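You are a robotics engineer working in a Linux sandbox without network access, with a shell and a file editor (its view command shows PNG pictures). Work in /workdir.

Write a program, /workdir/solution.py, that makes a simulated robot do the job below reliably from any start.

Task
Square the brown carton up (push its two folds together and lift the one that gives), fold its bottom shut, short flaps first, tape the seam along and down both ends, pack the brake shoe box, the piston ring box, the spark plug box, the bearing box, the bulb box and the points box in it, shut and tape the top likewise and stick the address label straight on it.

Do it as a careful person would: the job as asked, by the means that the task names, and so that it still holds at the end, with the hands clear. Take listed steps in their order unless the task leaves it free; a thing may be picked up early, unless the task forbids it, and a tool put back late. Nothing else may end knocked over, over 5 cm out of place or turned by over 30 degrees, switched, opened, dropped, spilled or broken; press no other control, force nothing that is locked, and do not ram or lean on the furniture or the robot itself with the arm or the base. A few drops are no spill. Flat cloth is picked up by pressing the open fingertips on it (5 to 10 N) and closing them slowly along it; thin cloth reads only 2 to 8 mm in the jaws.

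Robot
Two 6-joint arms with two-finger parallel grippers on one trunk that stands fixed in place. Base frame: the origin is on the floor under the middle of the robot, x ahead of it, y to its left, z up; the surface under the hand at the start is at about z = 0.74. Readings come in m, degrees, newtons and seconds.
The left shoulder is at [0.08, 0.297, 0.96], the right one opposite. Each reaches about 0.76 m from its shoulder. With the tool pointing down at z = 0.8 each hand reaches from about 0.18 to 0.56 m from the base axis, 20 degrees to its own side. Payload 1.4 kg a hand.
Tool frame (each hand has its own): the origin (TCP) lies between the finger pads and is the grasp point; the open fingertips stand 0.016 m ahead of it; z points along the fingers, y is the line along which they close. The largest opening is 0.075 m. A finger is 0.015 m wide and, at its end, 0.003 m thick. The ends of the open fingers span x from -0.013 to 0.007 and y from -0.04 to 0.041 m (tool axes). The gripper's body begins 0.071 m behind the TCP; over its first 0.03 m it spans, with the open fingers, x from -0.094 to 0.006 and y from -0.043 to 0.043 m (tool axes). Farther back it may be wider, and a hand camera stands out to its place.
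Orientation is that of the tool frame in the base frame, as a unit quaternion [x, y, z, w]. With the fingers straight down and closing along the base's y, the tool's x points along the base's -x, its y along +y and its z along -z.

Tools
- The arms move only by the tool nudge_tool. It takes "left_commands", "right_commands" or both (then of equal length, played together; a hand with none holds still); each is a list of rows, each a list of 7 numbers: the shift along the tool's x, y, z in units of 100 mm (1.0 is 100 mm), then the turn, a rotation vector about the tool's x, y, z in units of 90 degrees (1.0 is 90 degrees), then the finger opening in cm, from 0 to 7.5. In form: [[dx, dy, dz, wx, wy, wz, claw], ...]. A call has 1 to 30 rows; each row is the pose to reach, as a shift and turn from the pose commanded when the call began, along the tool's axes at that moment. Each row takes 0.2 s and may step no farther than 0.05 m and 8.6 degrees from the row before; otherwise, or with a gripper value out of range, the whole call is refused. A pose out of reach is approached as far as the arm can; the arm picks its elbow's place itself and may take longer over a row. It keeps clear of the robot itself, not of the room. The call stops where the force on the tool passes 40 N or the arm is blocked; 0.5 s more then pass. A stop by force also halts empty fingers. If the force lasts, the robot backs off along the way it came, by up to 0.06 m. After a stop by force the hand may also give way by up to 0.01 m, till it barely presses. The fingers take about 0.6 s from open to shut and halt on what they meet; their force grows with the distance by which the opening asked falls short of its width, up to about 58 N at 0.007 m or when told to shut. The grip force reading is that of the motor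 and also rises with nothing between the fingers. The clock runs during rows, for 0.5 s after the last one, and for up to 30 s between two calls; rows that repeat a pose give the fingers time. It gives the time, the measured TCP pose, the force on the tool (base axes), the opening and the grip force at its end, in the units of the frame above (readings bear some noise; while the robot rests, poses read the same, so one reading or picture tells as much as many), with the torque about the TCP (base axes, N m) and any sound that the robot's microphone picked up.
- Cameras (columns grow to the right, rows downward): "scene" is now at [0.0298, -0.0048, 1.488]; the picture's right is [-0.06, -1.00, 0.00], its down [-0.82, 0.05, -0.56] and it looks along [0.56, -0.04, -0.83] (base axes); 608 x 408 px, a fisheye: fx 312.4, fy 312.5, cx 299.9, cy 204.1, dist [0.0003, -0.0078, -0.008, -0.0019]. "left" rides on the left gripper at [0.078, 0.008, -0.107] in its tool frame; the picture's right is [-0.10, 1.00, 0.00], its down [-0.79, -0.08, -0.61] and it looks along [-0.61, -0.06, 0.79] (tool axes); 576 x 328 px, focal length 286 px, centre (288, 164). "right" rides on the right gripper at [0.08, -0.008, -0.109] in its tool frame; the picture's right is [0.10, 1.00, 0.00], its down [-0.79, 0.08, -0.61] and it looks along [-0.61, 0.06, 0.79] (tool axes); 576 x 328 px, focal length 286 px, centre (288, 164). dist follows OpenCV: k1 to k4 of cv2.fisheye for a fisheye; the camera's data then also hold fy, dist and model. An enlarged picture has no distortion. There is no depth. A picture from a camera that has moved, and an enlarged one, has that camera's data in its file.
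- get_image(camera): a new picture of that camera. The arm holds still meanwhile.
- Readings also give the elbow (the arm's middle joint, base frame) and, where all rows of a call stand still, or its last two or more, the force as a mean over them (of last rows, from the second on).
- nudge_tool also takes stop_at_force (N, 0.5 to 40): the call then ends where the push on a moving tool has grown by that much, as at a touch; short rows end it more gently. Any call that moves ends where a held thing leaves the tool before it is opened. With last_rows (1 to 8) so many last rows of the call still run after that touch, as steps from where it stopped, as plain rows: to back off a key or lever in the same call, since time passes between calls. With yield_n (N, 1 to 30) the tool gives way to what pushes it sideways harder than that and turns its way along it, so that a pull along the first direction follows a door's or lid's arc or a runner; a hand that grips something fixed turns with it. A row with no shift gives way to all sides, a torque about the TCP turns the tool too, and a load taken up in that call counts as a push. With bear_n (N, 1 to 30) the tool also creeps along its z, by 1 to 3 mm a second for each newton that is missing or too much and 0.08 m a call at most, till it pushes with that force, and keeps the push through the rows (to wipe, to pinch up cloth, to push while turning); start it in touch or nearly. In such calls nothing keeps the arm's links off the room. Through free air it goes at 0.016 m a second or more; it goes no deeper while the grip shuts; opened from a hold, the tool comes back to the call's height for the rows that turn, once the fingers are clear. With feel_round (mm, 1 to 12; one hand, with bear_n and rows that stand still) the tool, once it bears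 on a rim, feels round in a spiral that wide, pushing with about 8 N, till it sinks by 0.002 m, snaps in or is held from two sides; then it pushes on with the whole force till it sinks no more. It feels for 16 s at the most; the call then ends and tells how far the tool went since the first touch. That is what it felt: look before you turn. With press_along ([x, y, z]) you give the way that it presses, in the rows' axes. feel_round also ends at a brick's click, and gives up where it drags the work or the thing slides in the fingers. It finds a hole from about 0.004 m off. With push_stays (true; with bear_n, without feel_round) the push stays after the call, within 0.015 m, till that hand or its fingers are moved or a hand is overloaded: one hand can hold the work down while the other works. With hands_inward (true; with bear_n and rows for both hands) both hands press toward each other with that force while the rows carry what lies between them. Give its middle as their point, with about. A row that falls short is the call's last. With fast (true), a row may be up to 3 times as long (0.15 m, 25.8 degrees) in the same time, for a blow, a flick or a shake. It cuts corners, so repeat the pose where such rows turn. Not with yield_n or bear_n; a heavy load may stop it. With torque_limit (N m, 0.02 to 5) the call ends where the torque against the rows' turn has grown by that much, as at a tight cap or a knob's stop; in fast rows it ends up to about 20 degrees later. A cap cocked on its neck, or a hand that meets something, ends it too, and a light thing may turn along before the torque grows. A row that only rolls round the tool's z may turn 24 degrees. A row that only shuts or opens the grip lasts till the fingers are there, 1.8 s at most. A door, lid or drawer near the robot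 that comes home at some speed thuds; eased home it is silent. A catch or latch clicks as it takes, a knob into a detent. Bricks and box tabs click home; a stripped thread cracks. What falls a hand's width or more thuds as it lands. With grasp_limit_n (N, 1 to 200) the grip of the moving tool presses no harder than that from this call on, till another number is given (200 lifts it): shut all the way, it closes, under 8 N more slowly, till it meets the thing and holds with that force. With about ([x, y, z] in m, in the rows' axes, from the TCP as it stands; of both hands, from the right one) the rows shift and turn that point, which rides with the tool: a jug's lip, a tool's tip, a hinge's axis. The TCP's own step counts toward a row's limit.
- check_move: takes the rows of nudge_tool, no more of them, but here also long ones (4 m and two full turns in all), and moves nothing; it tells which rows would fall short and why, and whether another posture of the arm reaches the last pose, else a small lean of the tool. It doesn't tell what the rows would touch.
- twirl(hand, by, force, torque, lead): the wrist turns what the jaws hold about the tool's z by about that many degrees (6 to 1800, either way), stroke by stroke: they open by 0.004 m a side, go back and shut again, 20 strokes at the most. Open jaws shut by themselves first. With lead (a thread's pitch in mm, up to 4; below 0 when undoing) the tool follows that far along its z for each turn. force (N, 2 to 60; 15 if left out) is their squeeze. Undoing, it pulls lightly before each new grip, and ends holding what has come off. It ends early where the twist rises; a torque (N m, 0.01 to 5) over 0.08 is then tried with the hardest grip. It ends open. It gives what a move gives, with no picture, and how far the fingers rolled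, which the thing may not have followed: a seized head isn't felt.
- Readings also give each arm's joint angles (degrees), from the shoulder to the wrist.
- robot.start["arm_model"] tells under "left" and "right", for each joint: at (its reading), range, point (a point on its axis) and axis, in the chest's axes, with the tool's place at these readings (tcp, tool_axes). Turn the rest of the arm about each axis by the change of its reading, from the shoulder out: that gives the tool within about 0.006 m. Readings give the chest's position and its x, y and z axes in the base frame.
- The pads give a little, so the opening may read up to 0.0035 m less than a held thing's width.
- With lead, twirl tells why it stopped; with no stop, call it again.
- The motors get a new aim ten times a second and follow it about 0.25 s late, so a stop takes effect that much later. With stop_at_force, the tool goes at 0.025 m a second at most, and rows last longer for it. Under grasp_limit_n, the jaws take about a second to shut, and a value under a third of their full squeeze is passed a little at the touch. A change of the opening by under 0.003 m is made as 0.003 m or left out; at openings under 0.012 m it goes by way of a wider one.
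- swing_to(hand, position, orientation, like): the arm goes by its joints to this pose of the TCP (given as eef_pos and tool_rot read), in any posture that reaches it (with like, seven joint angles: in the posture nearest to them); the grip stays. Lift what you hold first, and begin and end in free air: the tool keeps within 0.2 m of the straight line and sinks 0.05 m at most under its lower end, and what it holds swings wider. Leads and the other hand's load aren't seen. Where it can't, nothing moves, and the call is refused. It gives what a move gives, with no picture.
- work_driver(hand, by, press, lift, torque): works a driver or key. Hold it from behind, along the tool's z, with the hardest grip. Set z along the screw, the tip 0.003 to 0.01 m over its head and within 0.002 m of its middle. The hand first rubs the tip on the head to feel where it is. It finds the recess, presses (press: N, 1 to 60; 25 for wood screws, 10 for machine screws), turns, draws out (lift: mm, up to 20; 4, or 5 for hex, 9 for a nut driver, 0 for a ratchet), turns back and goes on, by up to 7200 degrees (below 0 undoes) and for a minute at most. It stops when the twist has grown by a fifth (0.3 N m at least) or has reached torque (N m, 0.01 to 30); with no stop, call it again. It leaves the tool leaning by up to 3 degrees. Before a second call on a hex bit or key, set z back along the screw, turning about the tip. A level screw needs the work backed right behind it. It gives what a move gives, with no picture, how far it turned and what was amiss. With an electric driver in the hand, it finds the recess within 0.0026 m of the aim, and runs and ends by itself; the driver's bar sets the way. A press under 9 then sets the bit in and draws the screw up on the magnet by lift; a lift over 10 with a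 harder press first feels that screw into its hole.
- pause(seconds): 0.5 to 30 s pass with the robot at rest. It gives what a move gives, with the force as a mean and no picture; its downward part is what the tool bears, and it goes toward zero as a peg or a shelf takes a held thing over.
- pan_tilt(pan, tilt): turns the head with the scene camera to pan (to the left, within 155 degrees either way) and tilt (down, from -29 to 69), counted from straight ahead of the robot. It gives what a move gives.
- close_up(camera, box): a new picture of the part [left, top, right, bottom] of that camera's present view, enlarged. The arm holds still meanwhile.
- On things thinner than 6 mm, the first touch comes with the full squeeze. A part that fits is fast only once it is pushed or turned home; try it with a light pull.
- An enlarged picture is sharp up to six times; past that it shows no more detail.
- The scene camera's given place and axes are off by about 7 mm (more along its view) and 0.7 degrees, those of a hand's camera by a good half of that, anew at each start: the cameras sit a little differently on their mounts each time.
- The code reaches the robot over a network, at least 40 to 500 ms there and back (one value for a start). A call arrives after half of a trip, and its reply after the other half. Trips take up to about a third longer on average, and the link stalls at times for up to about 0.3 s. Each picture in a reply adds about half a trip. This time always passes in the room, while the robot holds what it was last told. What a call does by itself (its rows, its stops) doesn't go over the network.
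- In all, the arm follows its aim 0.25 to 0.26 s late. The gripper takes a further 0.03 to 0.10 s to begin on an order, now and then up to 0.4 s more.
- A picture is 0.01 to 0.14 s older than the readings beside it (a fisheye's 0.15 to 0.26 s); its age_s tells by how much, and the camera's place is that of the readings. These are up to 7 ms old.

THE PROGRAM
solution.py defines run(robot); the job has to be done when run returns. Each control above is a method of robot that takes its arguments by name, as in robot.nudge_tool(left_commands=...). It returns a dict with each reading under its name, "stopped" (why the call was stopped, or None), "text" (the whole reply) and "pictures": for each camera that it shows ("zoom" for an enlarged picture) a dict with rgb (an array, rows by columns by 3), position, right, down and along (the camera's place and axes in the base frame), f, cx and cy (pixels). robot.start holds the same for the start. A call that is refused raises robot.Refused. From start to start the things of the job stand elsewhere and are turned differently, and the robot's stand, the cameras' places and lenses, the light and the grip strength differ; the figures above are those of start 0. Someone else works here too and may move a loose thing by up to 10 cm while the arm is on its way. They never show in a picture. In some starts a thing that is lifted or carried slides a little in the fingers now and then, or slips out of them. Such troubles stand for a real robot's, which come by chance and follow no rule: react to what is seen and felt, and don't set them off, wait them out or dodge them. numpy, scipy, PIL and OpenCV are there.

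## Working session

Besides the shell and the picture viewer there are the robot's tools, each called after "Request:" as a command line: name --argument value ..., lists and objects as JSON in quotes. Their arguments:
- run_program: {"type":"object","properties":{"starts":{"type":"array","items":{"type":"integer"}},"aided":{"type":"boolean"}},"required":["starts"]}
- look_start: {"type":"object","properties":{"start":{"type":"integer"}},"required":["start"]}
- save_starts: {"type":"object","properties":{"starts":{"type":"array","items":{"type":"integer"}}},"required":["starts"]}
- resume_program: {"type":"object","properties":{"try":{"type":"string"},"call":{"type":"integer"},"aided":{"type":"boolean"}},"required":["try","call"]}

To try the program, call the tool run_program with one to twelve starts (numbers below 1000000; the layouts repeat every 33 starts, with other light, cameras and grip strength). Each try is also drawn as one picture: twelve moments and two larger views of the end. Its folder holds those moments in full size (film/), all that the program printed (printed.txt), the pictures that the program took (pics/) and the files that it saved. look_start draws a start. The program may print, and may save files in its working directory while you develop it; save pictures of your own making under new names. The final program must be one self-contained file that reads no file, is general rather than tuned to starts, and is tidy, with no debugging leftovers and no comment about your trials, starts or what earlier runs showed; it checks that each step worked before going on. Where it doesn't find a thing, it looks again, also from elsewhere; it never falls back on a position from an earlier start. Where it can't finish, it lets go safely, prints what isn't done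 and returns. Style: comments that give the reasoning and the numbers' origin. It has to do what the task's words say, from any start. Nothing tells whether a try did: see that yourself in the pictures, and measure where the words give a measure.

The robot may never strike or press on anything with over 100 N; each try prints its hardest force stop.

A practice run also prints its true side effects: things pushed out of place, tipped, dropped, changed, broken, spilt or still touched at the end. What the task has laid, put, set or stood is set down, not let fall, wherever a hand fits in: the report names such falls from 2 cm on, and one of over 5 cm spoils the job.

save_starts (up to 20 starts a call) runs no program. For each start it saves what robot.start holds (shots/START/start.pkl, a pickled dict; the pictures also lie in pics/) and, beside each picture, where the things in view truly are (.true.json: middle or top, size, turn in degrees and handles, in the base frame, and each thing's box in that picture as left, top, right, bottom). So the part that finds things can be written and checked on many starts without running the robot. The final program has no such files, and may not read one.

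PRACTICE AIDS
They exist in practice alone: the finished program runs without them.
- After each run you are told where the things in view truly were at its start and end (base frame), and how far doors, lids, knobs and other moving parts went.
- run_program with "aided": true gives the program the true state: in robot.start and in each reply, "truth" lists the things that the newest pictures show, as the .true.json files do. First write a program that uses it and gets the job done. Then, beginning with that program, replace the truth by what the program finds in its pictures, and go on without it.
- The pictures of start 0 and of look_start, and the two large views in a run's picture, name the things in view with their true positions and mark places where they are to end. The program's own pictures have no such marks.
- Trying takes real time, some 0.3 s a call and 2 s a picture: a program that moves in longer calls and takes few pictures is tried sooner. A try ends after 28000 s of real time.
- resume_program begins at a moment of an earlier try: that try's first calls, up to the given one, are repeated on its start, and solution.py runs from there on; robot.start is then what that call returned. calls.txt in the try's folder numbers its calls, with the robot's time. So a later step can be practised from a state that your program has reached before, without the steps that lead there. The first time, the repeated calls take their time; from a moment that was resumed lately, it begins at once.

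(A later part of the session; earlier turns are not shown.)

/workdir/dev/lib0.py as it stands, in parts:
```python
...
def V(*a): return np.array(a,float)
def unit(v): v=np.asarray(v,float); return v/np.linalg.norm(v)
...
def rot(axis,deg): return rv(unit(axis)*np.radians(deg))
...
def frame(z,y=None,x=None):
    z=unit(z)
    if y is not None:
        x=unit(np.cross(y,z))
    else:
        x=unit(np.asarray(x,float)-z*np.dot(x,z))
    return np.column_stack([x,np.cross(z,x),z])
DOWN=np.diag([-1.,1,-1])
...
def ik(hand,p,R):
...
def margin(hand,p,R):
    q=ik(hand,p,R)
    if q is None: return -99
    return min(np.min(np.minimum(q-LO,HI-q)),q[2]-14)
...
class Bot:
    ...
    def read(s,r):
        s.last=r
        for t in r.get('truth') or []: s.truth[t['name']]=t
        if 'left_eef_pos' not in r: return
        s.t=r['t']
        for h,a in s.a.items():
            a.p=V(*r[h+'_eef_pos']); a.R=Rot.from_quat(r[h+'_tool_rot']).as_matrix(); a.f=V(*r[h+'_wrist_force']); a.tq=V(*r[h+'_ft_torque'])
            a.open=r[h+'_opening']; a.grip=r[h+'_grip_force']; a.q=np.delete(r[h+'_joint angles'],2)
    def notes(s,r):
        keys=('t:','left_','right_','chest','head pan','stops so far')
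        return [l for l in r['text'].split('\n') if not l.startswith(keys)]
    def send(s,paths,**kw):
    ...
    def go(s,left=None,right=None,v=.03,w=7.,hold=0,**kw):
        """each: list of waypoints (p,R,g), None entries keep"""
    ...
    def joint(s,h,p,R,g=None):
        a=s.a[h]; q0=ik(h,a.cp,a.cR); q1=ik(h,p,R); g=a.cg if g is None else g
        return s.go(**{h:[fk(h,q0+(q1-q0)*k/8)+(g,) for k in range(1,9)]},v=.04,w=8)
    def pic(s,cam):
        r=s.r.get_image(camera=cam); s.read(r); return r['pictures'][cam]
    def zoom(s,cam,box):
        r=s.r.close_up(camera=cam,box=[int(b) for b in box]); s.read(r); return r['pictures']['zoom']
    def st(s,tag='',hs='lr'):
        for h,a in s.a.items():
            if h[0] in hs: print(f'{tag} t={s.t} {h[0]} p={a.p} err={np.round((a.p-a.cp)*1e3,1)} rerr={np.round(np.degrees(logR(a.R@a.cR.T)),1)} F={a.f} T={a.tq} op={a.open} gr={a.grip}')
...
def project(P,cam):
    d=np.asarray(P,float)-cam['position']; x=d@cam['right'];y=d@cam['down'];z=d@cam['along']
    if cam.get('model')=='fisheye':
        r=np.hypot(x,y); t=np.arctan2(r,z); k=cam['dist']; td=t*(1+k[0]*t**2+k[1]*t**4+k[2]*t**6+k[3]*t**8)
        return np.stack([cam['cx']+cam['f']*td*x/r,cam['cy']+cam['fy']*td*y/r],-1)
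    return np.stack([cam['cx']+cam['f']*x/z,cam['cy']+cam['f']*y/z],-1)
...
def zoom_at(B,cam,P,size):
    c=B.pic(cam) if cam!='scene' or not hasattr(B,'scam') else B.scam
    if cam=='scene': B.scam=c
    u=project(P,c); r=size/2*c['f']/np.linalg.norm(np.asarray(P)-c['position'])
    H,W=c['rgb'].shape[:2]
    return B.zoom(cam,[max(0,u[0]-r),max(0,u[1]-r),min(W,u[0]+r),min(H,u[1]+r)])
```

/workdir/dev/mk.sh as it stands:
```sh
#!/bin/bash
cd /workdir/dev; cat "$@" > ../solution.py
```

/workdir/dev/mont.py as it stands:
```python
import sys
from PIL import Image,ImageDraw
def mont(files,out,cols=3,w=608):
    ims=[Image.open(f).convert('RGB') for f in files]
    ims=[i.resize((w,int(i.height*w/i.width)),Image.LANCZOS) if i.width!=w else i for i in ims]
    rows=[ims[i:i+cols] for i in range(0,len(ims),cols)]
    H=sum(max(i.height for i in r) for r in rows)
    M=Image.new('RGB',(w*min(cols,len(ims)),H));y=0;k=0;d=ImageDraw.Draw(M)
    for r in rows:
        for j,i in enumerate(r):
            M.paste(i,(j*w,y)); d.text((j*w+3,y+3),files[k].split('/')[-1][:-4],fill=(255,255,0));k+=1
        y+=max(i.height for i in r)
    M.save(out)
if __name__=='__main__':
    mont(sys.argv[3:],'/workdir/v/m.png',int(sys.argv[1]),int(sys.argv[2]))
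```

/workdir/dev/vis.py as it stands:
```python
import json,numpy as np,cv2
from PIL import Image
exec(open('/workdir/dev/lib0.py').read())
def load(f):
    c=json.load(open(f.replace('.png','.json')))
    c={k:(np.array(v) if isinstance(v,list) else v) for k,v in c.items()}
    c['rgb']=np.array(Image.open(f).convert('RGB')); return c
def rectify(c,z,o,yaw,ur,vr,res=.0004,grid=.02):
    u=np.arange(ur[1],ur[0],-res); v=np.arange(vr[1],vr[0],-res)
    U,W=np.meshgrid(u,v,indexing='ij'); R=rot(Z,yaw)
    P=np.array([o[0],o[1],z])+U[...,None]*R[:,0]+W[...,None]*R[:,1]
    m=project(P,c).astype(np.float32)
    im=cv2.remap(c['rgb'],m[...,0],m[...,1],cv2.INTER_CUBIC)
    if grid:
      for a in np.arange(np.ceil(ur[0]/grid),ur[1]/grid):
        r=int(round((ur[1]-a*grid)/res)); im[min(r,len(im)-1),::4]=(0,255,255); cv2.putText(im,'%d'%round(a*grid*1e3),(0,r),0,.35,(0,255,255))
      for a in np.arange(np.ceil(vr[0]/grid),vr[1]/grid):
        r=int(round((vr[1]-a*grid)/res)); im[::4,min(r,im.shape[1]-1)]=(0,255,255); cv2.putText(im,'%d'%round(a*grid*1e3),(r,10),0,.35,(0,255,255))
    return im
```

View /workdir/v/m.png

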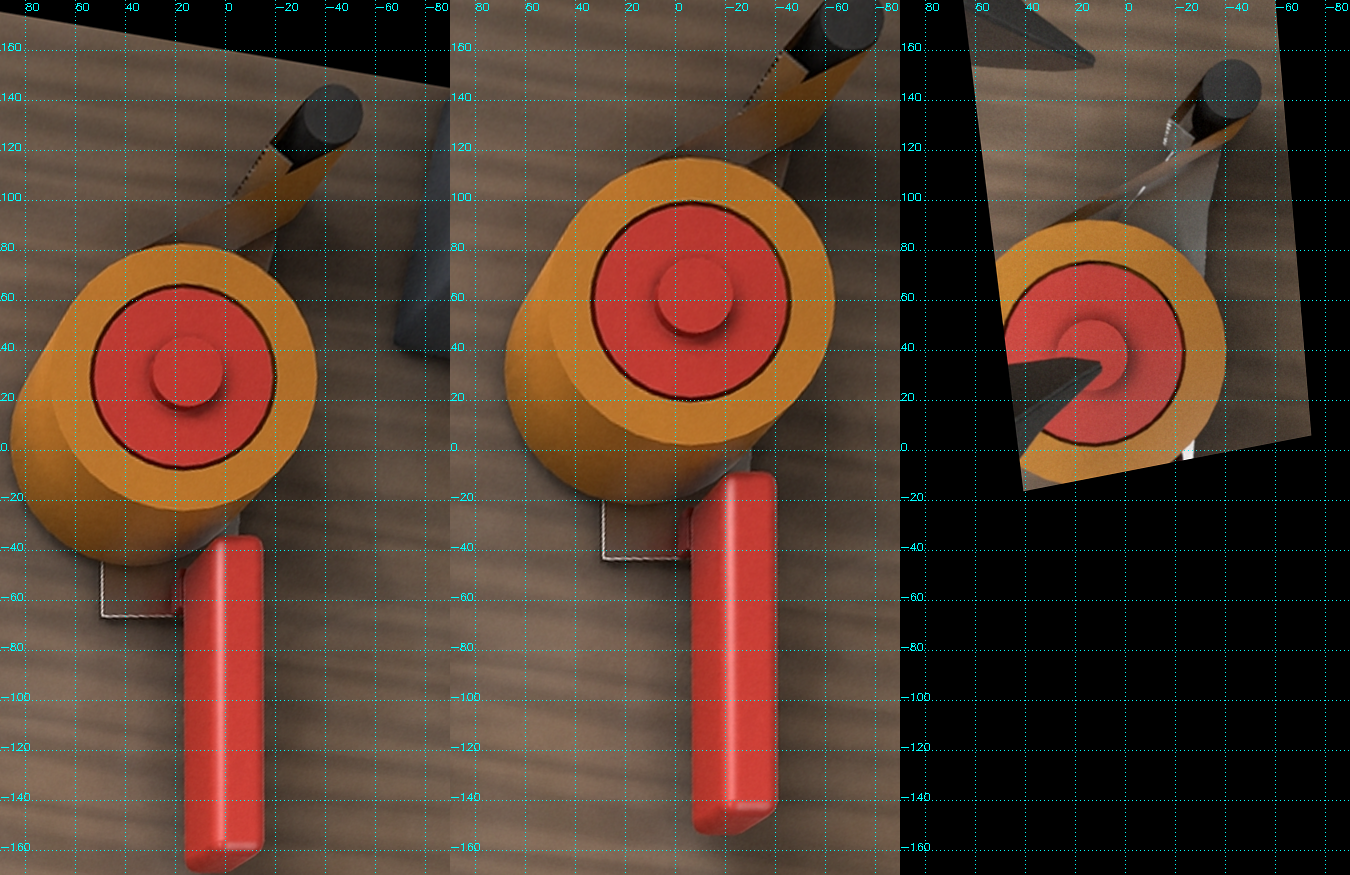

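```bash
cd /workdir/dev; python3 - <<'E'
s=open('lib0.py').read()
s=s.replace("if not l.startswith(keys)]","if not l.startswith(keys) and 'joints allow' not in l]")
s+='''
def tr(B,tag='',full=False):
    T={t['name']:t for t in B.last.get('truth') or []}
    o=[]
    for n,t in T.items():
        if n=='brown carton': o.append(f"C{t['centre']} y{t['yaw']} t{t['tilt']}")
        elif n.startswith('brown carton') and 'now' in t: o.append(''.join(w[0] for w in n.split()[2:])+('=%g'%t['now']))
    print(tag,B.t,' '.join(o))
'''
open('lib0.py','w').write(s)
E
cat > e2.py <<'E'
def run(robot):
    B=Bot(robot); T=B.truth['brown carton']; c=V(*T['centre']); R0=rot(Z,T['yaw']+90); ax,ay=R0[:,0],R0[:,1]
    c[2]=.74
    RL=R0@rot(X,-35)@DOWN; RR=R0@rot(X,35)@DOWN
    def tip(p,R): return p-R[:,2]*.016
    pl=c+ay*.135; pr=c-ay*.285
    B.go(left=(tip(pl+Z*.12,RL),RL,0),right=(tip(pr+Z*.12,RR),RR,0))
    B.go(left=(tip(pl+Z*.02,RL),),right=(tip(pr+Z*.02,RR),)); B.st()
    for z in (.012,.006,.002,-.002,-.006):
        B.go(left=(tip(pl+Z*z,RL),),right=(tip(pr+Z*z,RR),),hold=2); B.st(z)
    B.go(left=(tip(pl+Z*.001,RL),),right=(tip(pr+Z*.001,RR),),hold=2); B.st()
    B.pic('scene'); tr(B)
    B.go(left=(tip(c+ay*.112+Z*.001,RL),),right=(tip(c-ay*.258+Z*.001,RR),),v=.005); B.st(); tr(B)
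    B.zoom('scene',[200,150,440,330])
    h=c-ay*.11+Z*.002
    for a in (5,10,20,30,45,60,75,90):
        p=h+.143*(-ay*np.cos(np.radians(a))+Z*np.sin(np.radians(a)))-ay*.003
        B.go(right=(tip(p,RR),),v=.008); B.st(a,'r'); tr(B)
        if a in (20,60,90): B.pic('scene')
    B.go(right=(B.Rt.cp-ay*.03,),v=.008); tr(B,'back')
    B.go(right=(B.Rt.cp-ay*.03,),v=.008); tr(B,'back')
    B.go(right=(B.Rt.cp-ay*.06,),v=.008); tr(B,'back')
    B.pic('scene'); tr(B)
E
./mk.sh lib0.py e2.py
```

```text
(no output)
```

Request:
run_program --starts '[6]' --aided true

```text
start 6: the program ran to its end; ended at 33 s after 26 calls; force stops 0; side effects: none; picture: runs/007_start6/film.png
truly, at the start (base frame, m): brown carton middle [0.428, 0.005, 0.742], turned -90.0 degrees; brake shoe box middle [0.633, 0.356, 0.758], turned 139.0 degrees; brown carton inside top [0.383, 0.005, 0.818], turned -90.0 degrees; piston ring box middle [0.319, 0.185, 0.749], turned -45.0 degrees; spark plug box middle [0.647, 0.238, 0.753], turned -120.0 degrees; bearing box middle [0.596, -0.023, 0.751], turned -162.0 degrees; bulb box middle [0.289, 0.289, 0.759], turned -14.0 degrees; points box middle [0.382, 0.402, 0.752], turned -140.0 degrees; address label middle [0.543, -0.475, 0.815], turned -90.0 degrees; brown carton back bottom flap middle [0.339, -0.145, 0.751], turned to 0.0 degrees (shut 90.0, open 0.0); brown carton front bottom flap middle [0.339, 0.005, 0.742], turned to 0.0 degrees (shut 90.0, open 0.0); brown carton left bottom flap middle [0.343, 0.04, 0.748], turned to 0.0 degrees (shut 90.0, open 0.0); brown carton left wall middle [0.428, 0.04, 0.748], turned to 2.0 degrees (shut 90.0, open 0.0); brown carton back wall middle [0.428,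 -0.145, 0.751], turned to 178.0 degrees (shut 90.0, open 0.0); brown carton left top flap middle [0.513, 0.04, 0.748], turned to 0.0 degrees (shut 90.0, open 0.0); brown carton front top flap middle [0.517, 0.005, 0.742], turned to 0.0 degrees (shut 90.0, open 0.0)
truly, at the end (base frame, m): brown carton middle [0.428, 0.005, 0.742], turned -90.0 degrees; brake shoe box middle [0.633, 0.356, 0.758], turned 139.0 degrees; brown carton inside top [0.383, 0.005, 0.818], turned -90.0 degrees; piston ring box middle [0.319, 0.185, 0.749], turned -45.0 degrees; spark plug box middle [0.647, 0.238, 0.753], turned -120.0 degrees; bearing box middle [0.596, -0.023, 0.751], turned -162.0 degrees; bulb box middle [0.289, 0.289, 0.759], turned -14.0 degrees; points box middle [0.382, 0.402, 0.752], turned -140.0 degrees; address label middle [0.543, -0.475, 0.815], turned -90.0 degrees; brown carton left wall middle [0.428, 0.04, 0.748], turned to 2.0 degrees (shut 90.0, open 0.0); brown carton left top flap middle [0.513, 0.04, 0.748], turned to 0.0 degrees (shut 90.0, open 0.0); brown carton left bottom flap middle [0.343, 0.04, 0.748], turned to 0.0 degrees (shut 90.0, open 0.0); brown carton front top flap middle [0.517, 0.005, 0.742], turned to 0.0 degrees (shut 90.0, open 0.0); brown carton front bottom flap middle [0.339, 0.005, 0.742], turned to 0.0 degrees (shut 90.0, open 0.0); brown carton right wall middle [0.428, -0.18, 0.744], turned to 2.0 degrees (shut 90.0, open 0.0); red tape gun middle [0.464, -0.326, 0.769], turned 3.0 degrees
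truly, parts that move: brown carton back bottom flap turns from 90 (shut) to 0 (open) degrees: 0 at the start, 0 to 0 on the way, 0 at the end; brown carton front bottom flap turns from 90 (shut) to 0 (open) degrees: 0 at the start, 0 to 0 on the way, 0 at the end; brown carton left bottom flap turns from 90 (shut) to 0 (open) degrees: 0 at the start, 0 to 0 on the way, 0 at the end; brown carton left wall turns from 90 (shut) to 0 (open) degrees: 2 at the start, 2 to 2 on the way, 2 at the end; brown carton back wall turns from 90 (shut) to 0 (open) degrees: 178 at the start, 178 to 178 on the way, 178 at the end; brown carton left top flap turns from 90 (shut) to 0 (open) degrees: 0 at the start, 0 to 0 on the way, 0 at the end; brown carton front top flap turns from 90 (shut) to 0 (open) degrees: 0 at the start, 0 to 0 on the way, 0 at the end; brown carton back top flap turns from 90 (shut) to 0 (open) degrees: 0 at the start, 0 to 0 on the way, 0 at the end
-1.5 -1.2 11.5] T=[-0.18 -0.34 -0.01] op=0.0 gr=45.8
 12.1 C[0.428, 0.005, 0.742] y-90.0 t0 lw=2 ltf=0 lbf=0 bw=178 btf=0 ftf=0
 t=14.2 l p=[0.4285 0.1297 0.7558] err=[0.5 3.5 1.7] rerr=[0.2 0.1 0.2] F=[-2.4  0.2  1.3] T=[ 0.02  0.   -0.05] op=0.0 gr=45.6
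 t=14.2 r p=[ 0.4349 -0.26    0.7836] err=[ 6.9  2.2 29.5] rerr=[ 4.  -0.8 -1.7] F=[-0.2 -3.5 11.8] T=[-0.18 -0.49 -0.09] op=0.0 gr=45.6
 14.2 C[0.428, 0.005, 0.742] y-90.0 t0 lw=2 bw=178 ltf=0 lbf=0 btf=0 ftf=0
5 t=15.6 r p=[ 0.4338 -0.2583  0.7834] err=[ 5.8  1.3 15.8] rerr=[ 3.  -0.6 -1.2] F=[ 2.9 -3.3  5.4] T=[ 0.02 -0.19 -0.03] op=0.0 gr=45.1
 15.6 C[0.428, 0.005, 0.742] y-90.0 t0 lw=2 bw=178 ltf=0 lbf=0 btf=0 bbf=0
10 t=16.7 r p=[ 0.4329 -0.2557  0.7836] err=[4.9 2.3 3.7] rerr=[ 1.8 -0.8 -0.2] F=[ 2.8 -1.6  0.5] T=[ 0.06 -0.12  0.01] op=0.0 gr=46.0
 16.7 C[0.428, 0.005, 0.742] y-90.0 t0 lw=2 bw=178 ltf=0 lbf=0 btf=0 bbf=0
20 t=18.2 r p=[ 0.4274 -0.2514  0.7985] err=[-0.6  0.2 -5.5] rerr=[ 1.   0.3 -0. ] F=[ 3.4 -0.1 -1.4] T=[ 0.08 -0.08  0.01] op=0.0 gr=45.6
 18.2 C[0.428, 0.005, 0.742] y-90.0 t0 lw=2 bw=178 ltf=0 lbf=0 bbf=0 btf=0
30 t=20.0 r p=[ 0.4256 -0.2421  0.8214] err=[-2.4 -1.1 -5.2] rerr=[ 0.9  0.7 -0. ] F=[ 1.3 -0.6 -2. ] T=[ 0.03 -0.04  0.02] op=0.0 gr=45.7
 20.0 C[0.428, 0.005, 0.742] y-90.0 t0 lw=2 bw=178 ltf=0 lbf=0 bbf=0 btf=0
45 t=21.7 r p=[ 0.4257 -0.2198  0.8507] err=[-2.3 -1.5 -5.5] rerr=[0.7 0.9 0.1] F=[-1.8  0.1 -1.4] T=[ 0.02 -0.11  0.05] op=0.0 gr=45.3
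 21.7 C[0.428, 0.005, 0.742] y-90.0 t0 lw=2 ltf=0 lbf=0 bw=178 bbf=0 ftf=0
60 t=23.4 r p=[ 0.4245 -0.1898  0.8731] err=[-3.5 -1.1 -5.8] rerr=[0.6 0.8 0.1] F=[ 0.8 -0.8 -2.1] T=[ 0.03 -0.03  0.05] op=0.0 gr=45.9
 23.4 C[0.428, 0.005, 0.742] y-90.0 t0 lw=2 ltf=0 lbf=0 bw=178 ftf=0 fbf=0 bbf=0
75 t=25.3 r p=[ 0.4216 -0.1548  0.8864] err=[-6.4 -0.6 -6.8] rerr=[0.4 1.7 0. ] F=[-1.3 -1.3 -0.9] T=[0.06 0.03 0.02] op=0.0 gr=45.9
 25.3 C[0.428, 0.005, 0.742] y-90.0 t0 lw=2 ltf=0 lbf=0 bw=178 ftf=0 fbf=0 bbf=0
90 t=27.0 r p=[ 0.4232 -0.1181  0.8927] err=[-4.8 -0.9 -5.4] rerr=[0.3 1.4 0.2] F=[-1.8 -0.4 -1.2] T=[0.02 0.01 0.05] op=0.0 gr=46.3
 27.0 C[0.428, 0.005, 0.742] y-90.0 t0 lw=2 ltf=0 lbf=0 bw=178 ftf=0 fbf=0 bbf=0
back 28.8 C[0.428, 0.005, 0.742] y-90.0 t0 lw=2 ltf=0 lbf=0 bw=178 ftf=0 fbf=0 bbf=0
back 30.3 C[0.428, 0.005, 0.742] y-90.0 t0 lw=2 ltf=0 lbf=0 bw=178 ftf=0 fbf=0 bbf=0
back 32.6 C[0.428, 0.005, 0.742] y-90.0 t0 lw=2 ltf=0 lbf=0 ftf=0 fbf=0 bw=178
 32.6 C[0.428, 0.005, 0.742] y-90.0 t0 lw=2 ltf=0 lbf=0 ftf=0 fbf=0 bw=178
```

```bash
cd /workdir; head -14 runs/007_start6/printed.txt; P=runs/007_start6/pics; python3 dev/mont.py 1 800 $P/*_zoom.png
```

```text
 t=4.3 l p=[0.4333 0.1481 0.7785] err=[ 5.3 -1.1  5.4] rerr=[ 0.4 -0.8  0.2] F=[ 1.3 -0.3  1.1] T=[0.04 0.05 0.01] op=0.0 gr=45.8
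 t=4.3 r p=[ 0.4331 -0.2864  0.7887] err=[ 5.1  2.8 15.6] rerr=[ 1.1 -0.5 -0.3] F=[-0.2  0.1  5.5] T=[-0.06 -0.04  0.06] op=0.0 gr=45.8
0.012 t=5.6 l p=[0.4323 0.1484 0.7693] err=[ 4.3 -0.8  4.2] rerr=[ 0.6 -0.7  0.2] F=[-0.6 -0.2  1. ] T=[0.08 0.09 0.01] op=0.0 gr=45.1
0.012 t=5.6 r p=[ 0.4327 -0.2828  0.7865] err=[ 4.7  6.4 21.4] rerr=[ 2.4 -0.3 -0.5] F=[-1.1  0.4  7.9] T=[-0.03 -0.17 -0.03] op=0.0 gr=46.2
0.006 t=6.9 l p=[0.4314 0.1485 0.7635] err=[ 3.4 -0.7  4.4] rerr=[ 0.6 -0.5  0.2] F=[-0.5 -0.1  1.1] T=[0.05 0.04 0.03] op=0.0 gr=45.4
0.006 t=6.9 r p=[ 0.4327 -0.2826  0.7862] err=[ 4.7  6.6 27.1] rerr=[ 2.9 -0.4 -0.7] F=[-1.9  1.   9.9] T=[-0.1  -0.23 -0.02] op=0.0 gr=45.6
0.002 t=8.2 l p=[0.4323 0.1482 0.7598] err=[ 4.3 -1.   4.7] rerr=[ 0.4 -0.9  0.3] F=[-1.6 -0.3  1.5] T=[0.04 0.04 0.01] op=0.0 gr=45.7
0.002 t=8.2 r p=[ 0.4328 -0.2821  0.7859] err=[ 4.8  7.1 30.8] rerr=[ 3.4 -0.2 -0.9] F=[-3.4 -1.  10.9] T=[-0.12 -0.29 -0.05] op=0.0 gr=46.0
-0.002 t=9.4 l p=[0.4314 0.1482 0.756 ] err=[ 3.4 -1.   4.9] rerr=[ 0.4 -0.7  0.2] F=[0.5 0.3 1.6] T=[0.03 0.01 0.02] op=0.0 gr=45.9
-0.002 t=9.4 r p=[ 0.4327 -0.2814  0.7859] err=[ 4.7  7.8 34.8] rerr=[ 3.9 -0.3 -1. ] F=[-4.8 -1.2 12.1] T=[-0.14 -0.37 -0.02] op=0.0 gr=45.6
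-0.006 t=10.8 l p=[0.4314 0.1482 0.7546] err=[ 3.4 -1.   7.5] rerr=[ 0.4 -0.5  0.2] F=[-0.3  0.4  3.4] T=[0.08 0.02 0.02] op=0.0 gr=46.4
-0.006 t=10.8 r p=[ 0.4327 -0.2812  0.7857] err=[ 4.7  8.  38.6] rerr=[ 4.4 -0.2 -1.3] F=[-4.5 -1.6 13.7] T=[-0.19 -0.38 -0.06] op=0.0 gr=45.6
 t=12.1 l p=[0.4314 0.1482 0.755 ] err=[ 3.4 -1.   0.9] rerr=[ 0.4 -0.5  0.2] F=[ 0.7 -0.4  0.9] T=[0.07 0.05 0.02] op=0.0 gr=45.7
 t=12.1 r p=[ 0.4327 -0.2813  0.7861] err=[ 4.7  7.9 32. ] rerr=[ 4.4 -0.2 -1.3] F=[-1.5 -1.2 11.5] T=[-0.18 -0.34 -0.01] op=0.0 gr=45.8
```

View /workdir/v/m.png

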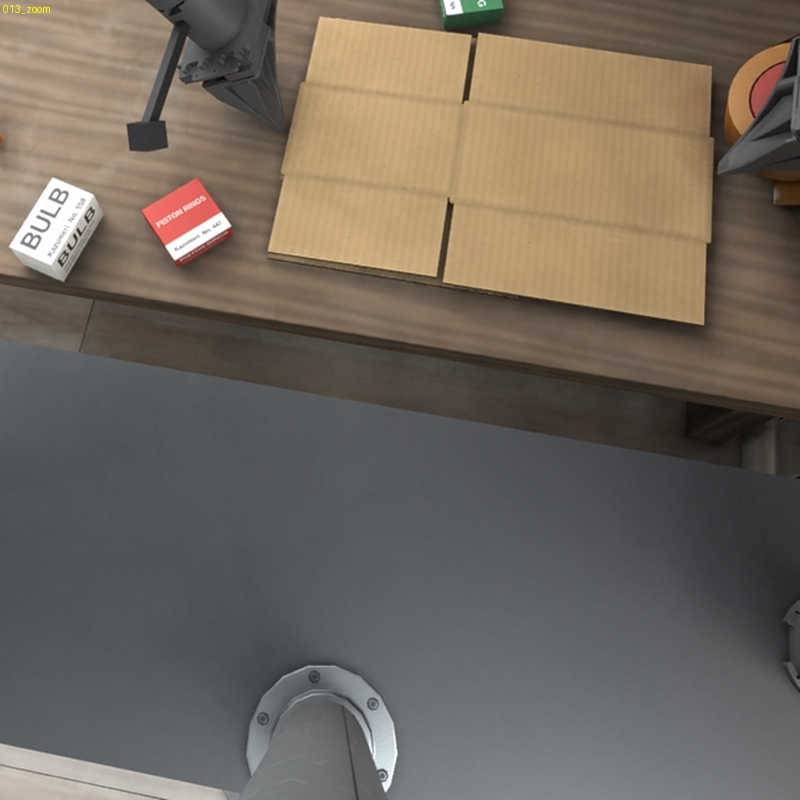

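```bash
cd /workdir/dev; cat > e3.py <<'E'
def run(robot):
    B=Bot(robot)
    B.go(left=(V(.25,.45,.96),DOWN))
    cam=robot.start['pictures']['scene']; p=V(.40,.0,1.02); d=unit(p-cam['position'])
    z=unit(np.cross(np.cross(d,V(.5,1,0)),d))
    out=[]
    for R,g in ((frame(z,x=-d),0),(frame(z,x=-d),7.5),(frame(z,y=d),7.5),(frame(z,y=-d),7.5)):
        print(margin('right',p,R),ik('right',p,R))
        if margin('right',p,R)<2: continue
        B.joint('right',p,R,g); B.go(right=(p,R),hold=3); B.st('','r')
        c=zoom_at(B,'scene',p-z*.09,.30); out.append((c,B.Rt.p,B.Rt.R))
    pickle.dump(out,open('grip.pkl','wb'))
E
./mk.sh lib0.py e3.py
```

```text
(no output)
```

Request:
run_program --starts '[6]'

```text
start 6: the program ran to its end; ended at 3 s after 1 calls; force stops 0; side effects: none; picture: runs/008_start6/film.png
truly, at the start (base frame, m): brown carton middle [0.428, 0.005, 0.742], turned -90.0 degrees; brake shoe box middle [0.633, 0.356, 0.758], turned 139.0 degrees; brown carton inside top [0.383, 0.005, 0.818], turned -90.0 degrees; piston ring box middle [0.319, 0.185, 0.749], turned -45.0 degrees; spark plug box middle [0.647, 0.238, 0.753], turned -120.0 degrees; bearing box middle [0.596, -0.023, 0.751], turned -162.0 degrees; bulb box middle [0.289, 0.289, 0.759], turned -14.0 degrees; points box middle [0.382, 0.402, 0.752], turned -140.0 degrees; address label middle [0.543, -0.475, 0.815], turned -90.0 degrees; brown carton back bottom flap middle [0.339, -0.145, 0.751], turned to 0.0 degrees (shut 90.0, open 0.0); brown carton front bottom flap middle [0.339, 0.005, 0.742], turned to 0.0 degrees (shut 90.0, open 0.0); brown carton left bottom flap middle [0.343, 0.04, 0.748], turned to 0.0 degrees (shut 90.0,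 open 0.0); brown carton left wall middle [0.428, 0.04, 0.748], turned to 2.0 degrees (shut 90.0, open 0.0); brown carton back wall middle [0.428, -0.145, 0.751], turned to 178.0 degrees (shut 90.0, open 0.0); brown carton left top flap middle [0.513, 0.04, 0.748], turned to 0.0 degrees (shut 90.0, open 0.0); brown carton front top flap middle [0.517, 0.005, 0.742], turned to 0.0 degrees (shut 90.0, open 0.0)
truly, at the end (base frame, m): brown carton middle [0.428, 0.005, 0.742], turned -90.0 degrees; brake shoe box middle [0.633, 0.356, 0.758], turned 139.0 degrees; brown carton inside top [0.383, 0.005, 0.818], turned -90.0 degrees; piston ring box middle [0.319, 0.185, 0.749], turned -45.0 degrees; spark plug box middle [0.647, 0.238, 0.753], turned -120.0 degrees; bearing box middle [0.596, -0.023, 0.751], turned -162.0 degrees; bulb box middle [0.289, 0.289, 0.759], turned -14.0 degrees; points box middle [0.382, 0.402, 0.752], turned -140.0 degrees; address label middle [0.543, -0.475, 0.815], turned -90.0 degrees; brown carton back bottom flap middle [0.339, -0.145, 0.751], turned to 0.0 degrees (shut 90.0, open 0.0); brown carton front bottom flap middle [0.339, 0.005, 0.742], turned to 0.0 degrees (shut 90.0, open 0.0); brown carton left bottom flap middle [0.343, 0.04, 0.748], turned to 0.0 degrees (shut 90.0, open 0.0); steel plate middle [0.393, 0.59, 0.753], turned -80.0 degrees; brown carton back wall middle [0.428, -0.145, 0.751], turned to 178.0 degrees (shut 90.0, open 0.0); brown carton left wall middle [0.428, 0.04, 0.748], turned to 2.0 degrees (shut 90.0, open 0.0); plate rest middle [0.468, 0.59, 0.746], turned -90.0 degrees
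truly, parts that move: brown carton back bottom flap turns from 90 (shut) to 0 (open) degrees: 0 at the start, 0 to 0 on the way, 0 at the end; brown carton front bottom flap turns from 90 (shut) to 0 (open) degrees: 0 at the start, 0 to 0 on the way, 0 at the end; brown carton left bottom flap turns from 90 (shut) to 0 (open) degrees: 0 at the start, 0 to 0 on the way, 0 at the end; brown carton left wall turns from 90 (shut) to 0 (open) degrees: 2 at the start, 2 to 2 on the way, 2 at the end; brown carton back wall turns from 90 (shut) to 0 (open) degrees: 178 at the start, 178 to 178 on the way, 178 at the end; brown carton left top flap turns from 90 (shut) to 0 (open) degrees: 0 at the start, 0 to 0 on the way, 0 at the end; brown carton front top flap turns from 90 (shut) to 0 (open) degrees: 0 at the start, 0 to 0 on the way, 0 at the end
-37.15038057364609 [  24.023    40.2192  132.1011 -101.1062   42.2096  155.1504]
-37.15038057364609 [  24.023    40.2192  132.1011 -101.1062   42.2096  155.1504]
-16.61927374537042 [  31.3587   34.0983  143.9139 -104.6193   49.2004 -117.9633]
-1.5921160264361731 [ 21.6596  26.8103 133.1032 -89.5921  39.9781  66.3347]
```

```bash
cd /workdir/dev; cat > e3.py <<'E'
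def poses():
    cp=V(.03,0,1.488); p=V(.42,.05,.98); d=unit(p-cp)
    out=[]
    for kind in range(4):
        best=None
        for a in range(0,360,5):
            z=rot(d,a)@unit(np.cross(d,Y))
            R=[frame(z,x=-d),frame(z,x=d),frame(z,y=d),frame(z,y=-d)][kind]
            m=margin('right',p,R)
            if best is None or m>best[0]: best=(m,R)
        out.append((best[0],p,best[1]))
    return out
def run(robot):
    B=Bot(robot)
    B.go(left=(V(.25,.45,.96),DOWN))
    out=[]
    for m,p,R in poses():
        if m<3: continue
        for g in (0,7.5):
            B.joint('right',p,R,g); B.go(right=(p,R),hold=3)
            c=zoom_at(B,'scene',p-R[:,2]*.09,.30); out.append((c,B.Rt.p,B.Rt.R))
    pickle.dump(out,open('grip.pkl','wb'))
E
./mk.sh lib0.py e3.py; cd ..; python3 -c "
from solution import *
for m,p,R in poses(): print(m,R[:,2],ik('right',p,R))"
```

```text
9.72780698740162 [-0.3782  0.9036 -0.2014] [24.3168 55.5628 61.3217 55.3568 11.7278 61.759 ]
18.546887348026267 [-0.1163  0.9932  0.0084] [ 27.2232  28.549  120.8331 -60.7583  20.5469 -36.4485]
-2.455819026674817 [-0.0474  0.997   0.0617] [  28.9513   41.3302  125.84    -85.1375   26.4503 -120.4558]
20.125021892990546 [-0.0474  0.997   0.0617] [ 24.576   40.2058 108.1924 -67.833   22.125   61.153 ]
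```

Request:
run_program --starts '[6]'

```text
start 6: the program ran to its end; ended at 35 s after 20 calls; force stops 0; side effects: none; picture: runs/009_start6/film.png
truly, at the start (base frame, m): brown carton middle [0.428, 0.005, 0.742], turned -90.0 degrees; brake shoe box middle [0.633, 0.356, 0.758], turned 139.0 degrees; brown carton inside top [0.383, 0.005, 0.818], turned -90.0 degrees; piston ring box middle [0.319, 0.185, 0.749], turned -45.0 degrees; spark plug box middle [0.647, 0.238, 0.753], turned -120.0 degrees; bearing box middle [0.596, -0.023, 0.751], turned -162.0 degrees; bulb box middle [0.289, 0.289, 0.759], turned -14.0 degrees; points box middle [0.382, 0.402, 0.752], turned -140.0 degrees; address label middle [0.543, -0.475, 0.815], turned -90.0 degrees; brown carton back bottom flap middle [0.339, -0.145, 0.751], turned to 0.0 degrees (shut 90.0, open 0.0); brown carton front bottom flap middle [0.339, 0.005, 0.742], turned to 0.0 degrees (shut 90.0, open 0.0); brown carton left bottom flap middle [0.343, 0.04, 0.748], turned to 0.0 degrees (shut 90.0, open 0.0); brown carton left wall middle [0.428, 0.04, 0.748], turned to 2.0 degrees (shut 90.0, open 0.0); brown carton back wall middle [0.428, -0.145, 0.751], turned to 178.0 degrees (shut 90.0, open 0.0); brown carton left top flap middle [0.513, 0.04, 0.748], turned to 0.0 degrees (shut 90.0, open 0.0); brown carton front top flap middle [0.517, 0.005, 0.742], turned to 0.0 degrees (shut 90.0, open 0.0)
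truly, at the end (base frame, m): brown carton middle [0.428, 0.005, 0.742], turned -90.0 degrees; brake shoe box middle [0.633, 0.356, 0.758], turned 139.0 degrees; brown carton inside top [0.383, 0.005, 0.818], turned -90.0 degrees; piston ring box middle [0.319, 0.185, 0.749], turned -45.0 degrees; spark plug box middle [0.647, 0.238, 0.753], turned -120.0 degrees; bearing box middle [0.596, -0.023, 0.751], turned -162.0 degrees; bulb box middle [0.289, 0.289, 0.759], turned -14.0 degrees; points box middle [0.382, 0.402, 0.752], turned -140.0 degrees; brown carton left wall middle [0.428, 0.04, 0.748], turned to 2.0 degrees (shut 90.0, open 0.0); brown carton left bottom flap middle [0.343, 0.04, 0.748], turned to 0.0 degrees (shut 90.0, open 0.0); brown carton front bottom flap middle [0.339, 0.005, 0.742], turned to 0.0 degrees (shut 90.0, open 0.0); brown carton left top flap middle [0.513, 0.04, 0.748], turned to 0.0 degrees (shut 90.0, open 0.0); brown carton front top flap middle [0.517, 0.005, 0.742], turned to 0.0 degrees (shut 90.0, open 0.0); steel plate middle [0.393, 0.59, 0.753], turned -80.0 degrees; brown carton back wall middle [0.428, -0.145, 0.751], turned to 178.0 degrees (shut 90.0, open 0.0); brown carton back bottom flap middle [0.339, -0.145, 0.751], turned to 0.0 degrees (shut 90.0, open 0.0)
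truly, parts that move: brown carton back bottom flap turns from 90 (shut) to 0 (open) degrees: 0 at the start, 0 to 0 on the way, 0 at the end; brown carton front bottom flap turns from 90 (shut) to 0 (open) degrees: 0 at the start, 0 to 0 on the way, 0 at the end; brown carton left bottom flap turns from 90 (shut) to 0 (open) degrees: 0 at the start, 0 to 0 on the way, 0 at the end; brown carton left wall turns from 90 (shut) to 0 (open) degrees: 2 at the start, 2 to 2 on the way, 2 at the end; brown carton back wall turns from 90 (shut) to 0 (open) degrees: 178 at the start, 178 to 178 on the way, 178 at the end; brown carton left top flap turns from 90 (shut) to 0 (open) degrees: 0 at the start, 0 to 0 on the way, 0 at the end; brown carton front top flap turns from 90 (shut) to 0 (open) degrees: 0 at the start, 0 to 0 on the way, 0 at the end
```

```bash
cd /workdir/dev; python3 - <<'E'
exec(open('vis.py').read())
o=pickle.load(open('../runs/009_start6/grip.pkl','rb'))
def rect(c,p,e1,e2,res=.0006):
    u=np.arange(-.25,.04,res); v=np.arange(-.12,.12,res)
    U,W=np.meshgrid(u,v,indexing='ij'); P=p+U[...,None]*e1+W[...,None]*e2
    m=project(P,c).astype(np.float32); im=cv2.remap(c['rgb'],m[...,0],m[...,1],cv2.INTER_CUBIC)
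    im=(255*(im/255.)**.6).astype(np.uint8)
    for a in range(-240,41,20):
        r=min(int(round((a*1e-3+.25)/res)),len(im)-1); im[r,::4]=(0,255,255); cv2.putText(im,str(a),(0,r),0,.35,(255,255,0))
    for a in range(-100,120,20):
        r=int(round((a*1e-3+.12)/res)); im[::4,r]=(0,255,255); cv2.putText(im,str(a),(r-8,10),0,.3,(255,255,0))
    return im
ims=[rect(o[i][0],o[i][1],o[i][2][:,2],o[i][2][:,k]) for i,k in ((0,1),(1,1),(4,0),(5,0))]
Image.fromarray(np.hstack(ims)).save('../v/m.png')
E
```

```text
(no output)
```

View /workdir/v/m.png

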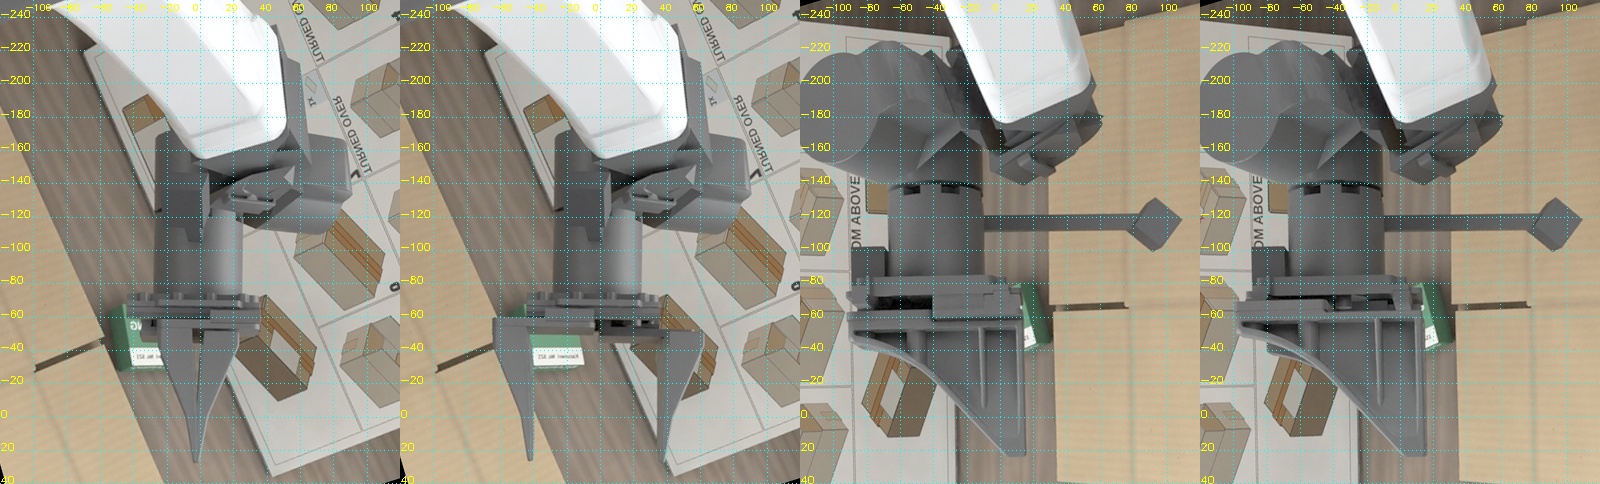

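```bash
cd /workdir/dev; cat > e2.py <<'E'
def tip(p,R): return p-R[:,2]*.016
def cf(B):
    T=B.truth['brown carton']; c=V(*T['centre']); R0=rot(Z,T['yaw']+90); c[2]=.74
    return c,R0,R0[:,0],R0[:,1]
def run(robot):
    B=Bot(robot); c,R0,ax,ay=cf(B); D=R0@DOWN
    pl=c+ay*.04; pr=c-ay*.19
    B.go(left=(tip(pl+Z*.1,D),D,0),right=(tip(pr+Z*.1,D),D,0))
    B.go(left=(tip(pl-Z*.004,D),),right=(tip(pr-Z*.004,D),),v=.02); B.st()
    d=V(-.04,.02,0)
    B.go(left=(B.L.cp+d,),right=(B.Rt.cp+d,),v=.01); B.st(); tr(B,'drag')
    B.go(left=(B.L.cp+Z*.06,),right=(B.Rt.cp+Z*.06,)); tr(B)
    c,R0,ax,ay=cf(B)
    RL=R0@rot(X,-20)@DOWN; RR=R0@rot(X,15)@DOWN
    pl=c+ay*.128; pr=c-ay*.275
    B.go(left=[(tip(pl+Z*.06,RL),RL,0),(tip(pl-Z*.006,RL),)],right=[(tip(pr+Z*.06,RR),RR,0),(tip(pr-Z*.006,RR),)],v=.02); B.st()
    B.go(left=(tip(c+ay*.112-Z*.003,RL),),right=(tip(c-ay*.258-Z*.002,RR),),v=.005); B.st(); tr(B)
    B.pic('scene')
    h=c-ay*.11+Z*.002
    for a in (3,6,10,20,30,45,60,75,90):
        RR=R0@rot(X,15+min(a,45)*.6)@DOWN; RL=R0@rot(X,-20-min(a,60)*.4)@DOWN
        p=h+.140*(-ay*np.cos(np.radians(a))+Z*np.sin(np.radians(a)))-ay*.002
        B.go(right=(tip(p,RR),RR),left=(tip(c+ay*.112-Z*.002,RL),RL),v=.008); B.st(a,'r'); tr(B)
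        if a in (20,60,90): B.pic('scene')
    B.go(right=(B.Rt.cp-ay*.03,),v=.008); tr(B,'back')
    B.go(right=(B.Rt.cp-ay*.03,),v=.008); tr(B,'back')
    B.go(right=(B.Rt.cp-ay*.06,),v=.008); tr(B,'back')
    B.pic('scene'); tr(B)
E
./mk.sh lib0.py e2.py
```

```text
(no output)
```

Request:
run_program --starts '[6]' --aided true

```text
start 6: the program ran to its end; ended at 31 s after 23 calls; force stops 0; side effects: pk carton left is still touched; picture: runs/010_start6/film.png
truly, at the start (base frame, m): brown carton middle [0.428, 0.005, 0.742], turned -90.0 degrees; brake shoe box middle [0.633, 0.356, 0.758], turned 139.0 degrees; brown carton inside top [0.383, 0.005, 0.818], turned -90.0 degrees; piston ring box middle [0.319, 0.185, 0.749], turned -45.0 degrees; spark plug box middle [0.647, 0.238, 0.753], turned -120.0 degrees; bearing box middle [0.596, -0.023, 0.751], turned -162.0 degrees; bulb box middle [0.289, 0.289, 0.759], turned -14.0 degrees; points box middle [0.382, 0.402, 0.752], turned -140.0 degrees; address label middle [0.543, -0.475, 0.815], turned -90.0 degrees; brown carton back bottom flap middle [0.339, -0.145, 0.751], turned to 0.0 degrees (shut 90.0, open 0.0); brown carton front bottom flap middle [0.339, 0.005, 0.742], turned to 0.0 degrees (shut 90.0, open 0.0); brown carton left bottom flap middle [0.343, 0.04, 0.748], turned to 0.0 degrees (shut 90.0, open 0.0); brown carton left wall middle [0.428, 0.04, 0.748], turned to 2.0 degrees (shut 90.0, open 0.0); brown carton back wall middle [0.428, -0.145, 0.751], turned to 178.0 degrees (shut 90.0, open 0.0); brown carton left top flap middle [0.513, 0.04, 0.748], turned to 0.0 degrees (shut 90.0, open 0.0); brown carton front top flap middle [0.517, 0.005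, 0.742], turned to 0.0 degrees (shut 90.0, open 0.0)
truly, at the end (base frame, m): brown carton middle [0.417, 0.022, 0.742], turned -90.0 degrees; brake shoe box middle [0.633, 0.356, 0.758], turned 139.0 degrees; brown carton inside top [0.372, 0.022, 0.819], turned -90.0 degrees; piston ring box middle [0.319, 0.185, 0.749], turned -45.0 degrees; spark plug box middle [0.647, 0.238, 0.753], turned -120.0 degrees; bearing box middle [0.596, -0.023, 0.751], turned -162.0 degrees; bulb box middle [0.289, 0.289, 0.759], turned -14.0 degrees; points box middle [0.382, 0.402, 0.752], turned -140.0 degrees; address label middle [0.543, -0.475, 0.815], turned -90.0 degrees; brown carton left wall middle [0.417, 0.067, 0.781], turned to 27.9 degrees (shut 90.0, open 0.0); brown carton left top flap middle [0.502, 0.067, 0.781], turned to 0.0 degrees (shut 90.0, open 0.0); brown carton left bottom flap middle [0.332, 0.067, 0.781], turned to 0.0 degrees (shut 90.0, open 0.0); brown carton right wall middle [0.416, -0.155, 0.777], turned to 27.9 degrees (shut 90.0, open 0.0); brown carton back wall middle [0.416, -0.11, 0.816], turned to 152.1 degrees (shut 90.0, open 0.0); brown carton front top flap middle [0.506, 0.022, 0.742], turned to 0.0 degrees (shut 90.0, open 0.0); brown carton front bottom flap middle [0.328, 0.023, 0.742], turned to 0.0 degrees (shut 90.0, open 0.0)
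truly, parts that move: brown carton back bottom flap turns from 90 (shut) to 0 (open) degrees: 0 at the start, 0 to 0 on the way, 0 at the end; brown carton front bottom flap turns from 90 (shut) to 0 (open) degrees: 0 at the start, 0 to 0 on the way, 0 at the end; brown carton left bottom flap turns from 90 (shut) to 0 (open) degrees: 0 at the start, 0 to 0 on the way, 0 at the end; brown carton left wall turns from 90 (shut) to 0 (open) degrees: 2 at the start, 2 to 83 on the way, 27.9 at the end; brown carton back wall turns from 90 (shut) to 0 (open) degrees: 178 at the start, 97 to 178 on the way, 152.1 at the end; brown carton left top flap turns from 90 (shut) to 0 (open) degrees: 0 at the start, 0 to 0 on the way, 0 at the end; brown carton front top flap turns from 90 (shut) to 0 (open) degrees: 0 at the start, 0 to 0 on the way, 0 at the end; brown carton back top flap turns from 90 (shut) to 0 (open) degrees: 0 at the start, 0 to 0 on the way, 0 at the end
3] err=[ 2.7 -1.9  4.8] rerr=[ 0.3 -0.6 -0.2] F=[-2.2 -0.4  1.1] T=[0.   0.04 0.06] op=0.0 gr=46.2
 11.3 C[0.413, 0.014, 0.742] y-89.0 t0 lw=2 bw=178 ltf=0 lbf=0 btf=0 bbf=0
3 t=12.7 r p=[ 0.4157 -0.247   0.7602] err=[-1.8 -4.6 -4.4] rerr=[-0.8  0.5  0. ] F=[-3.2 -0.1  0. ] T=[-0.02 -0.05  0.04] op=0.0 gr=45.6
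 12.7 C[0.413, 0.018, 0.742] y-89.0 t0 lw=2 bw=178 ltf=0 lbf=0 btf=0 ftf=0
6 t=13.5 r p=[ 0.4137 -0.2477  0.763 ] err=[-3.8 -5.4 -8.8] rerr=[-1.6  0.9  0.1] F=[-0.1 -0.4 -2.9] T=[-0.11 -0.04 -0.01] op=0.0 gr=46.2
 13.5 C[0.413, 0.018, 0.742] y-90.0 t0 lw=2 bw=178 ltf=0 lbf=0 ftf=0 bbf=0
10 t=14.6 r p=[ 0.4137 -0.2473  0.7728] err=[-3.8 -5.7 -8.4] rerr=[-1.9  0.6 -0.1] F=[ 0.8 -0.3 -2.2] T=[-0.1  -0.01 -0.02] op=0.0 gr=45.7
 14.6 C[0.413, 0.018, 0.745] y-90.0 t1 lw=2 ltf=0 bw=178 lbf=0 ftf=0 bbf=0
20 t=15.9 r p=[ 0.415  -0.2452  0.794 ] err=[ -2.4  -8.4 -10.1] rerr=[-2.8  1.1 -0.3] F=[-0.6 -0.7 -1.8] T=[-0.12 -0.02 -0.01] op=0.0 gr=45.4
 15.9 C[0.414, 0.019, 0.751] y-90.0 t5 lw=2 ltf=0 lbf=0 bw=178 ftf=0 fbf=0
30 t=17.5 r p=[ 0.4153 -0.2418  0.814 ] err=[ -1.9 -13.9 -11.4] rerr=[-3.6  0.7 -0.2] F=[ 1.  -3.5 -2.3] T=[-0.12  0.01 -0.02] op=0.0 gr=46.0
 17.5 C[0.414, 0.021, 0.757] y-90.0 t8 lw=2 ltf=0 lbf=0 bw=178 ftf=0 fbf=0
45 t=19.3 r p=[ 0.4169 -0.232   0.8378] err=[  0.  -24.3 -15.1] rerr=[-6.4 -0.4 -0.4] F=[-0.2 -5.6 -0.3] T=[-0.11  0.    0.03] op=0.0 gr=45.7
 19.3 C[0.415, 0.027, 0.765] y-89.0 t12 lw=2 ltf=0 lbf=0 bw=178 ftf=0 fbf=0
60 t=21.0 r p=[ 0.4211 -0.1998  0.8632] err=[  4.7 -21.1 -11.9] rerr=[-5.5 -1.6 -0.1] F=[-0.7 -4.   0.1] T=[-0.18 -0.04  0.09] op=0.0 gr=45.8
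 21.0 C[0.416, 0.028, 0.745] y-89.0 t2 lw=41 ltf=0 lbf=0 bw=139 ftf=0 bbf=0 btf=0
75 t=23.0 r p=[ 0.4183 -0.1593  0.8877] err=[  2.5 -14.4  -1.4] rerr=[-2.2 -0.4 -1.2] F=[-0.7 -5.1  2.6] T=[-0.1   0.03  0.05] op=0.0 gr=45.5
 23.0 C[0.417, 0.027, 0.742] y-90.0 t0 lw=63.5 lbf=0 ltf=0 bw=116.5 rbf=-0 bbf=0 fbf=0
90 t=24.7 r p=[ 0.4181 -0.1138  0.9022] err=[ 3.  -5.1  8.3] rerr=[ 0.6 -0.1 -0.9] F=[-3.  -3.5  2.2] T=[-0.07  0.03  0.05] op=0.0 gr=46.0
 24.7 C[0.417, 0.027, 0.743] y-90.0 t1 lw=83 lbf=0 ltf=0 rbf=-0 bw=97 fbf=0 bbf=0
back 26.4 C[0.416, 0.027, 0.744] y-90.0 t0 lw=72.7 lbf=0 ltf=0 bw=107.3 rbf=-0 bbf=0 fbf=0
back 27.9 C[0.417, 0.022, 0.742] y-90.0 t0 lw=27.9 bw=152.1 ltf=0 lbf=0 bbf=0 btf=0 rbf=-0
back 30.2 C[0.417, 0.022, 0.742] y-90.0 t0 lw=27.9 ltf=0 lbf=0 bw=152.1 ftf=0 fbf=0 rbf=-0
 30.2 C[0.417, 0.022, 0.742] y-90.0 t0 lw=27.9 ltf=0 lbf=0 bw=152.1 ftf=0 fbf=0 rbf=-0
```

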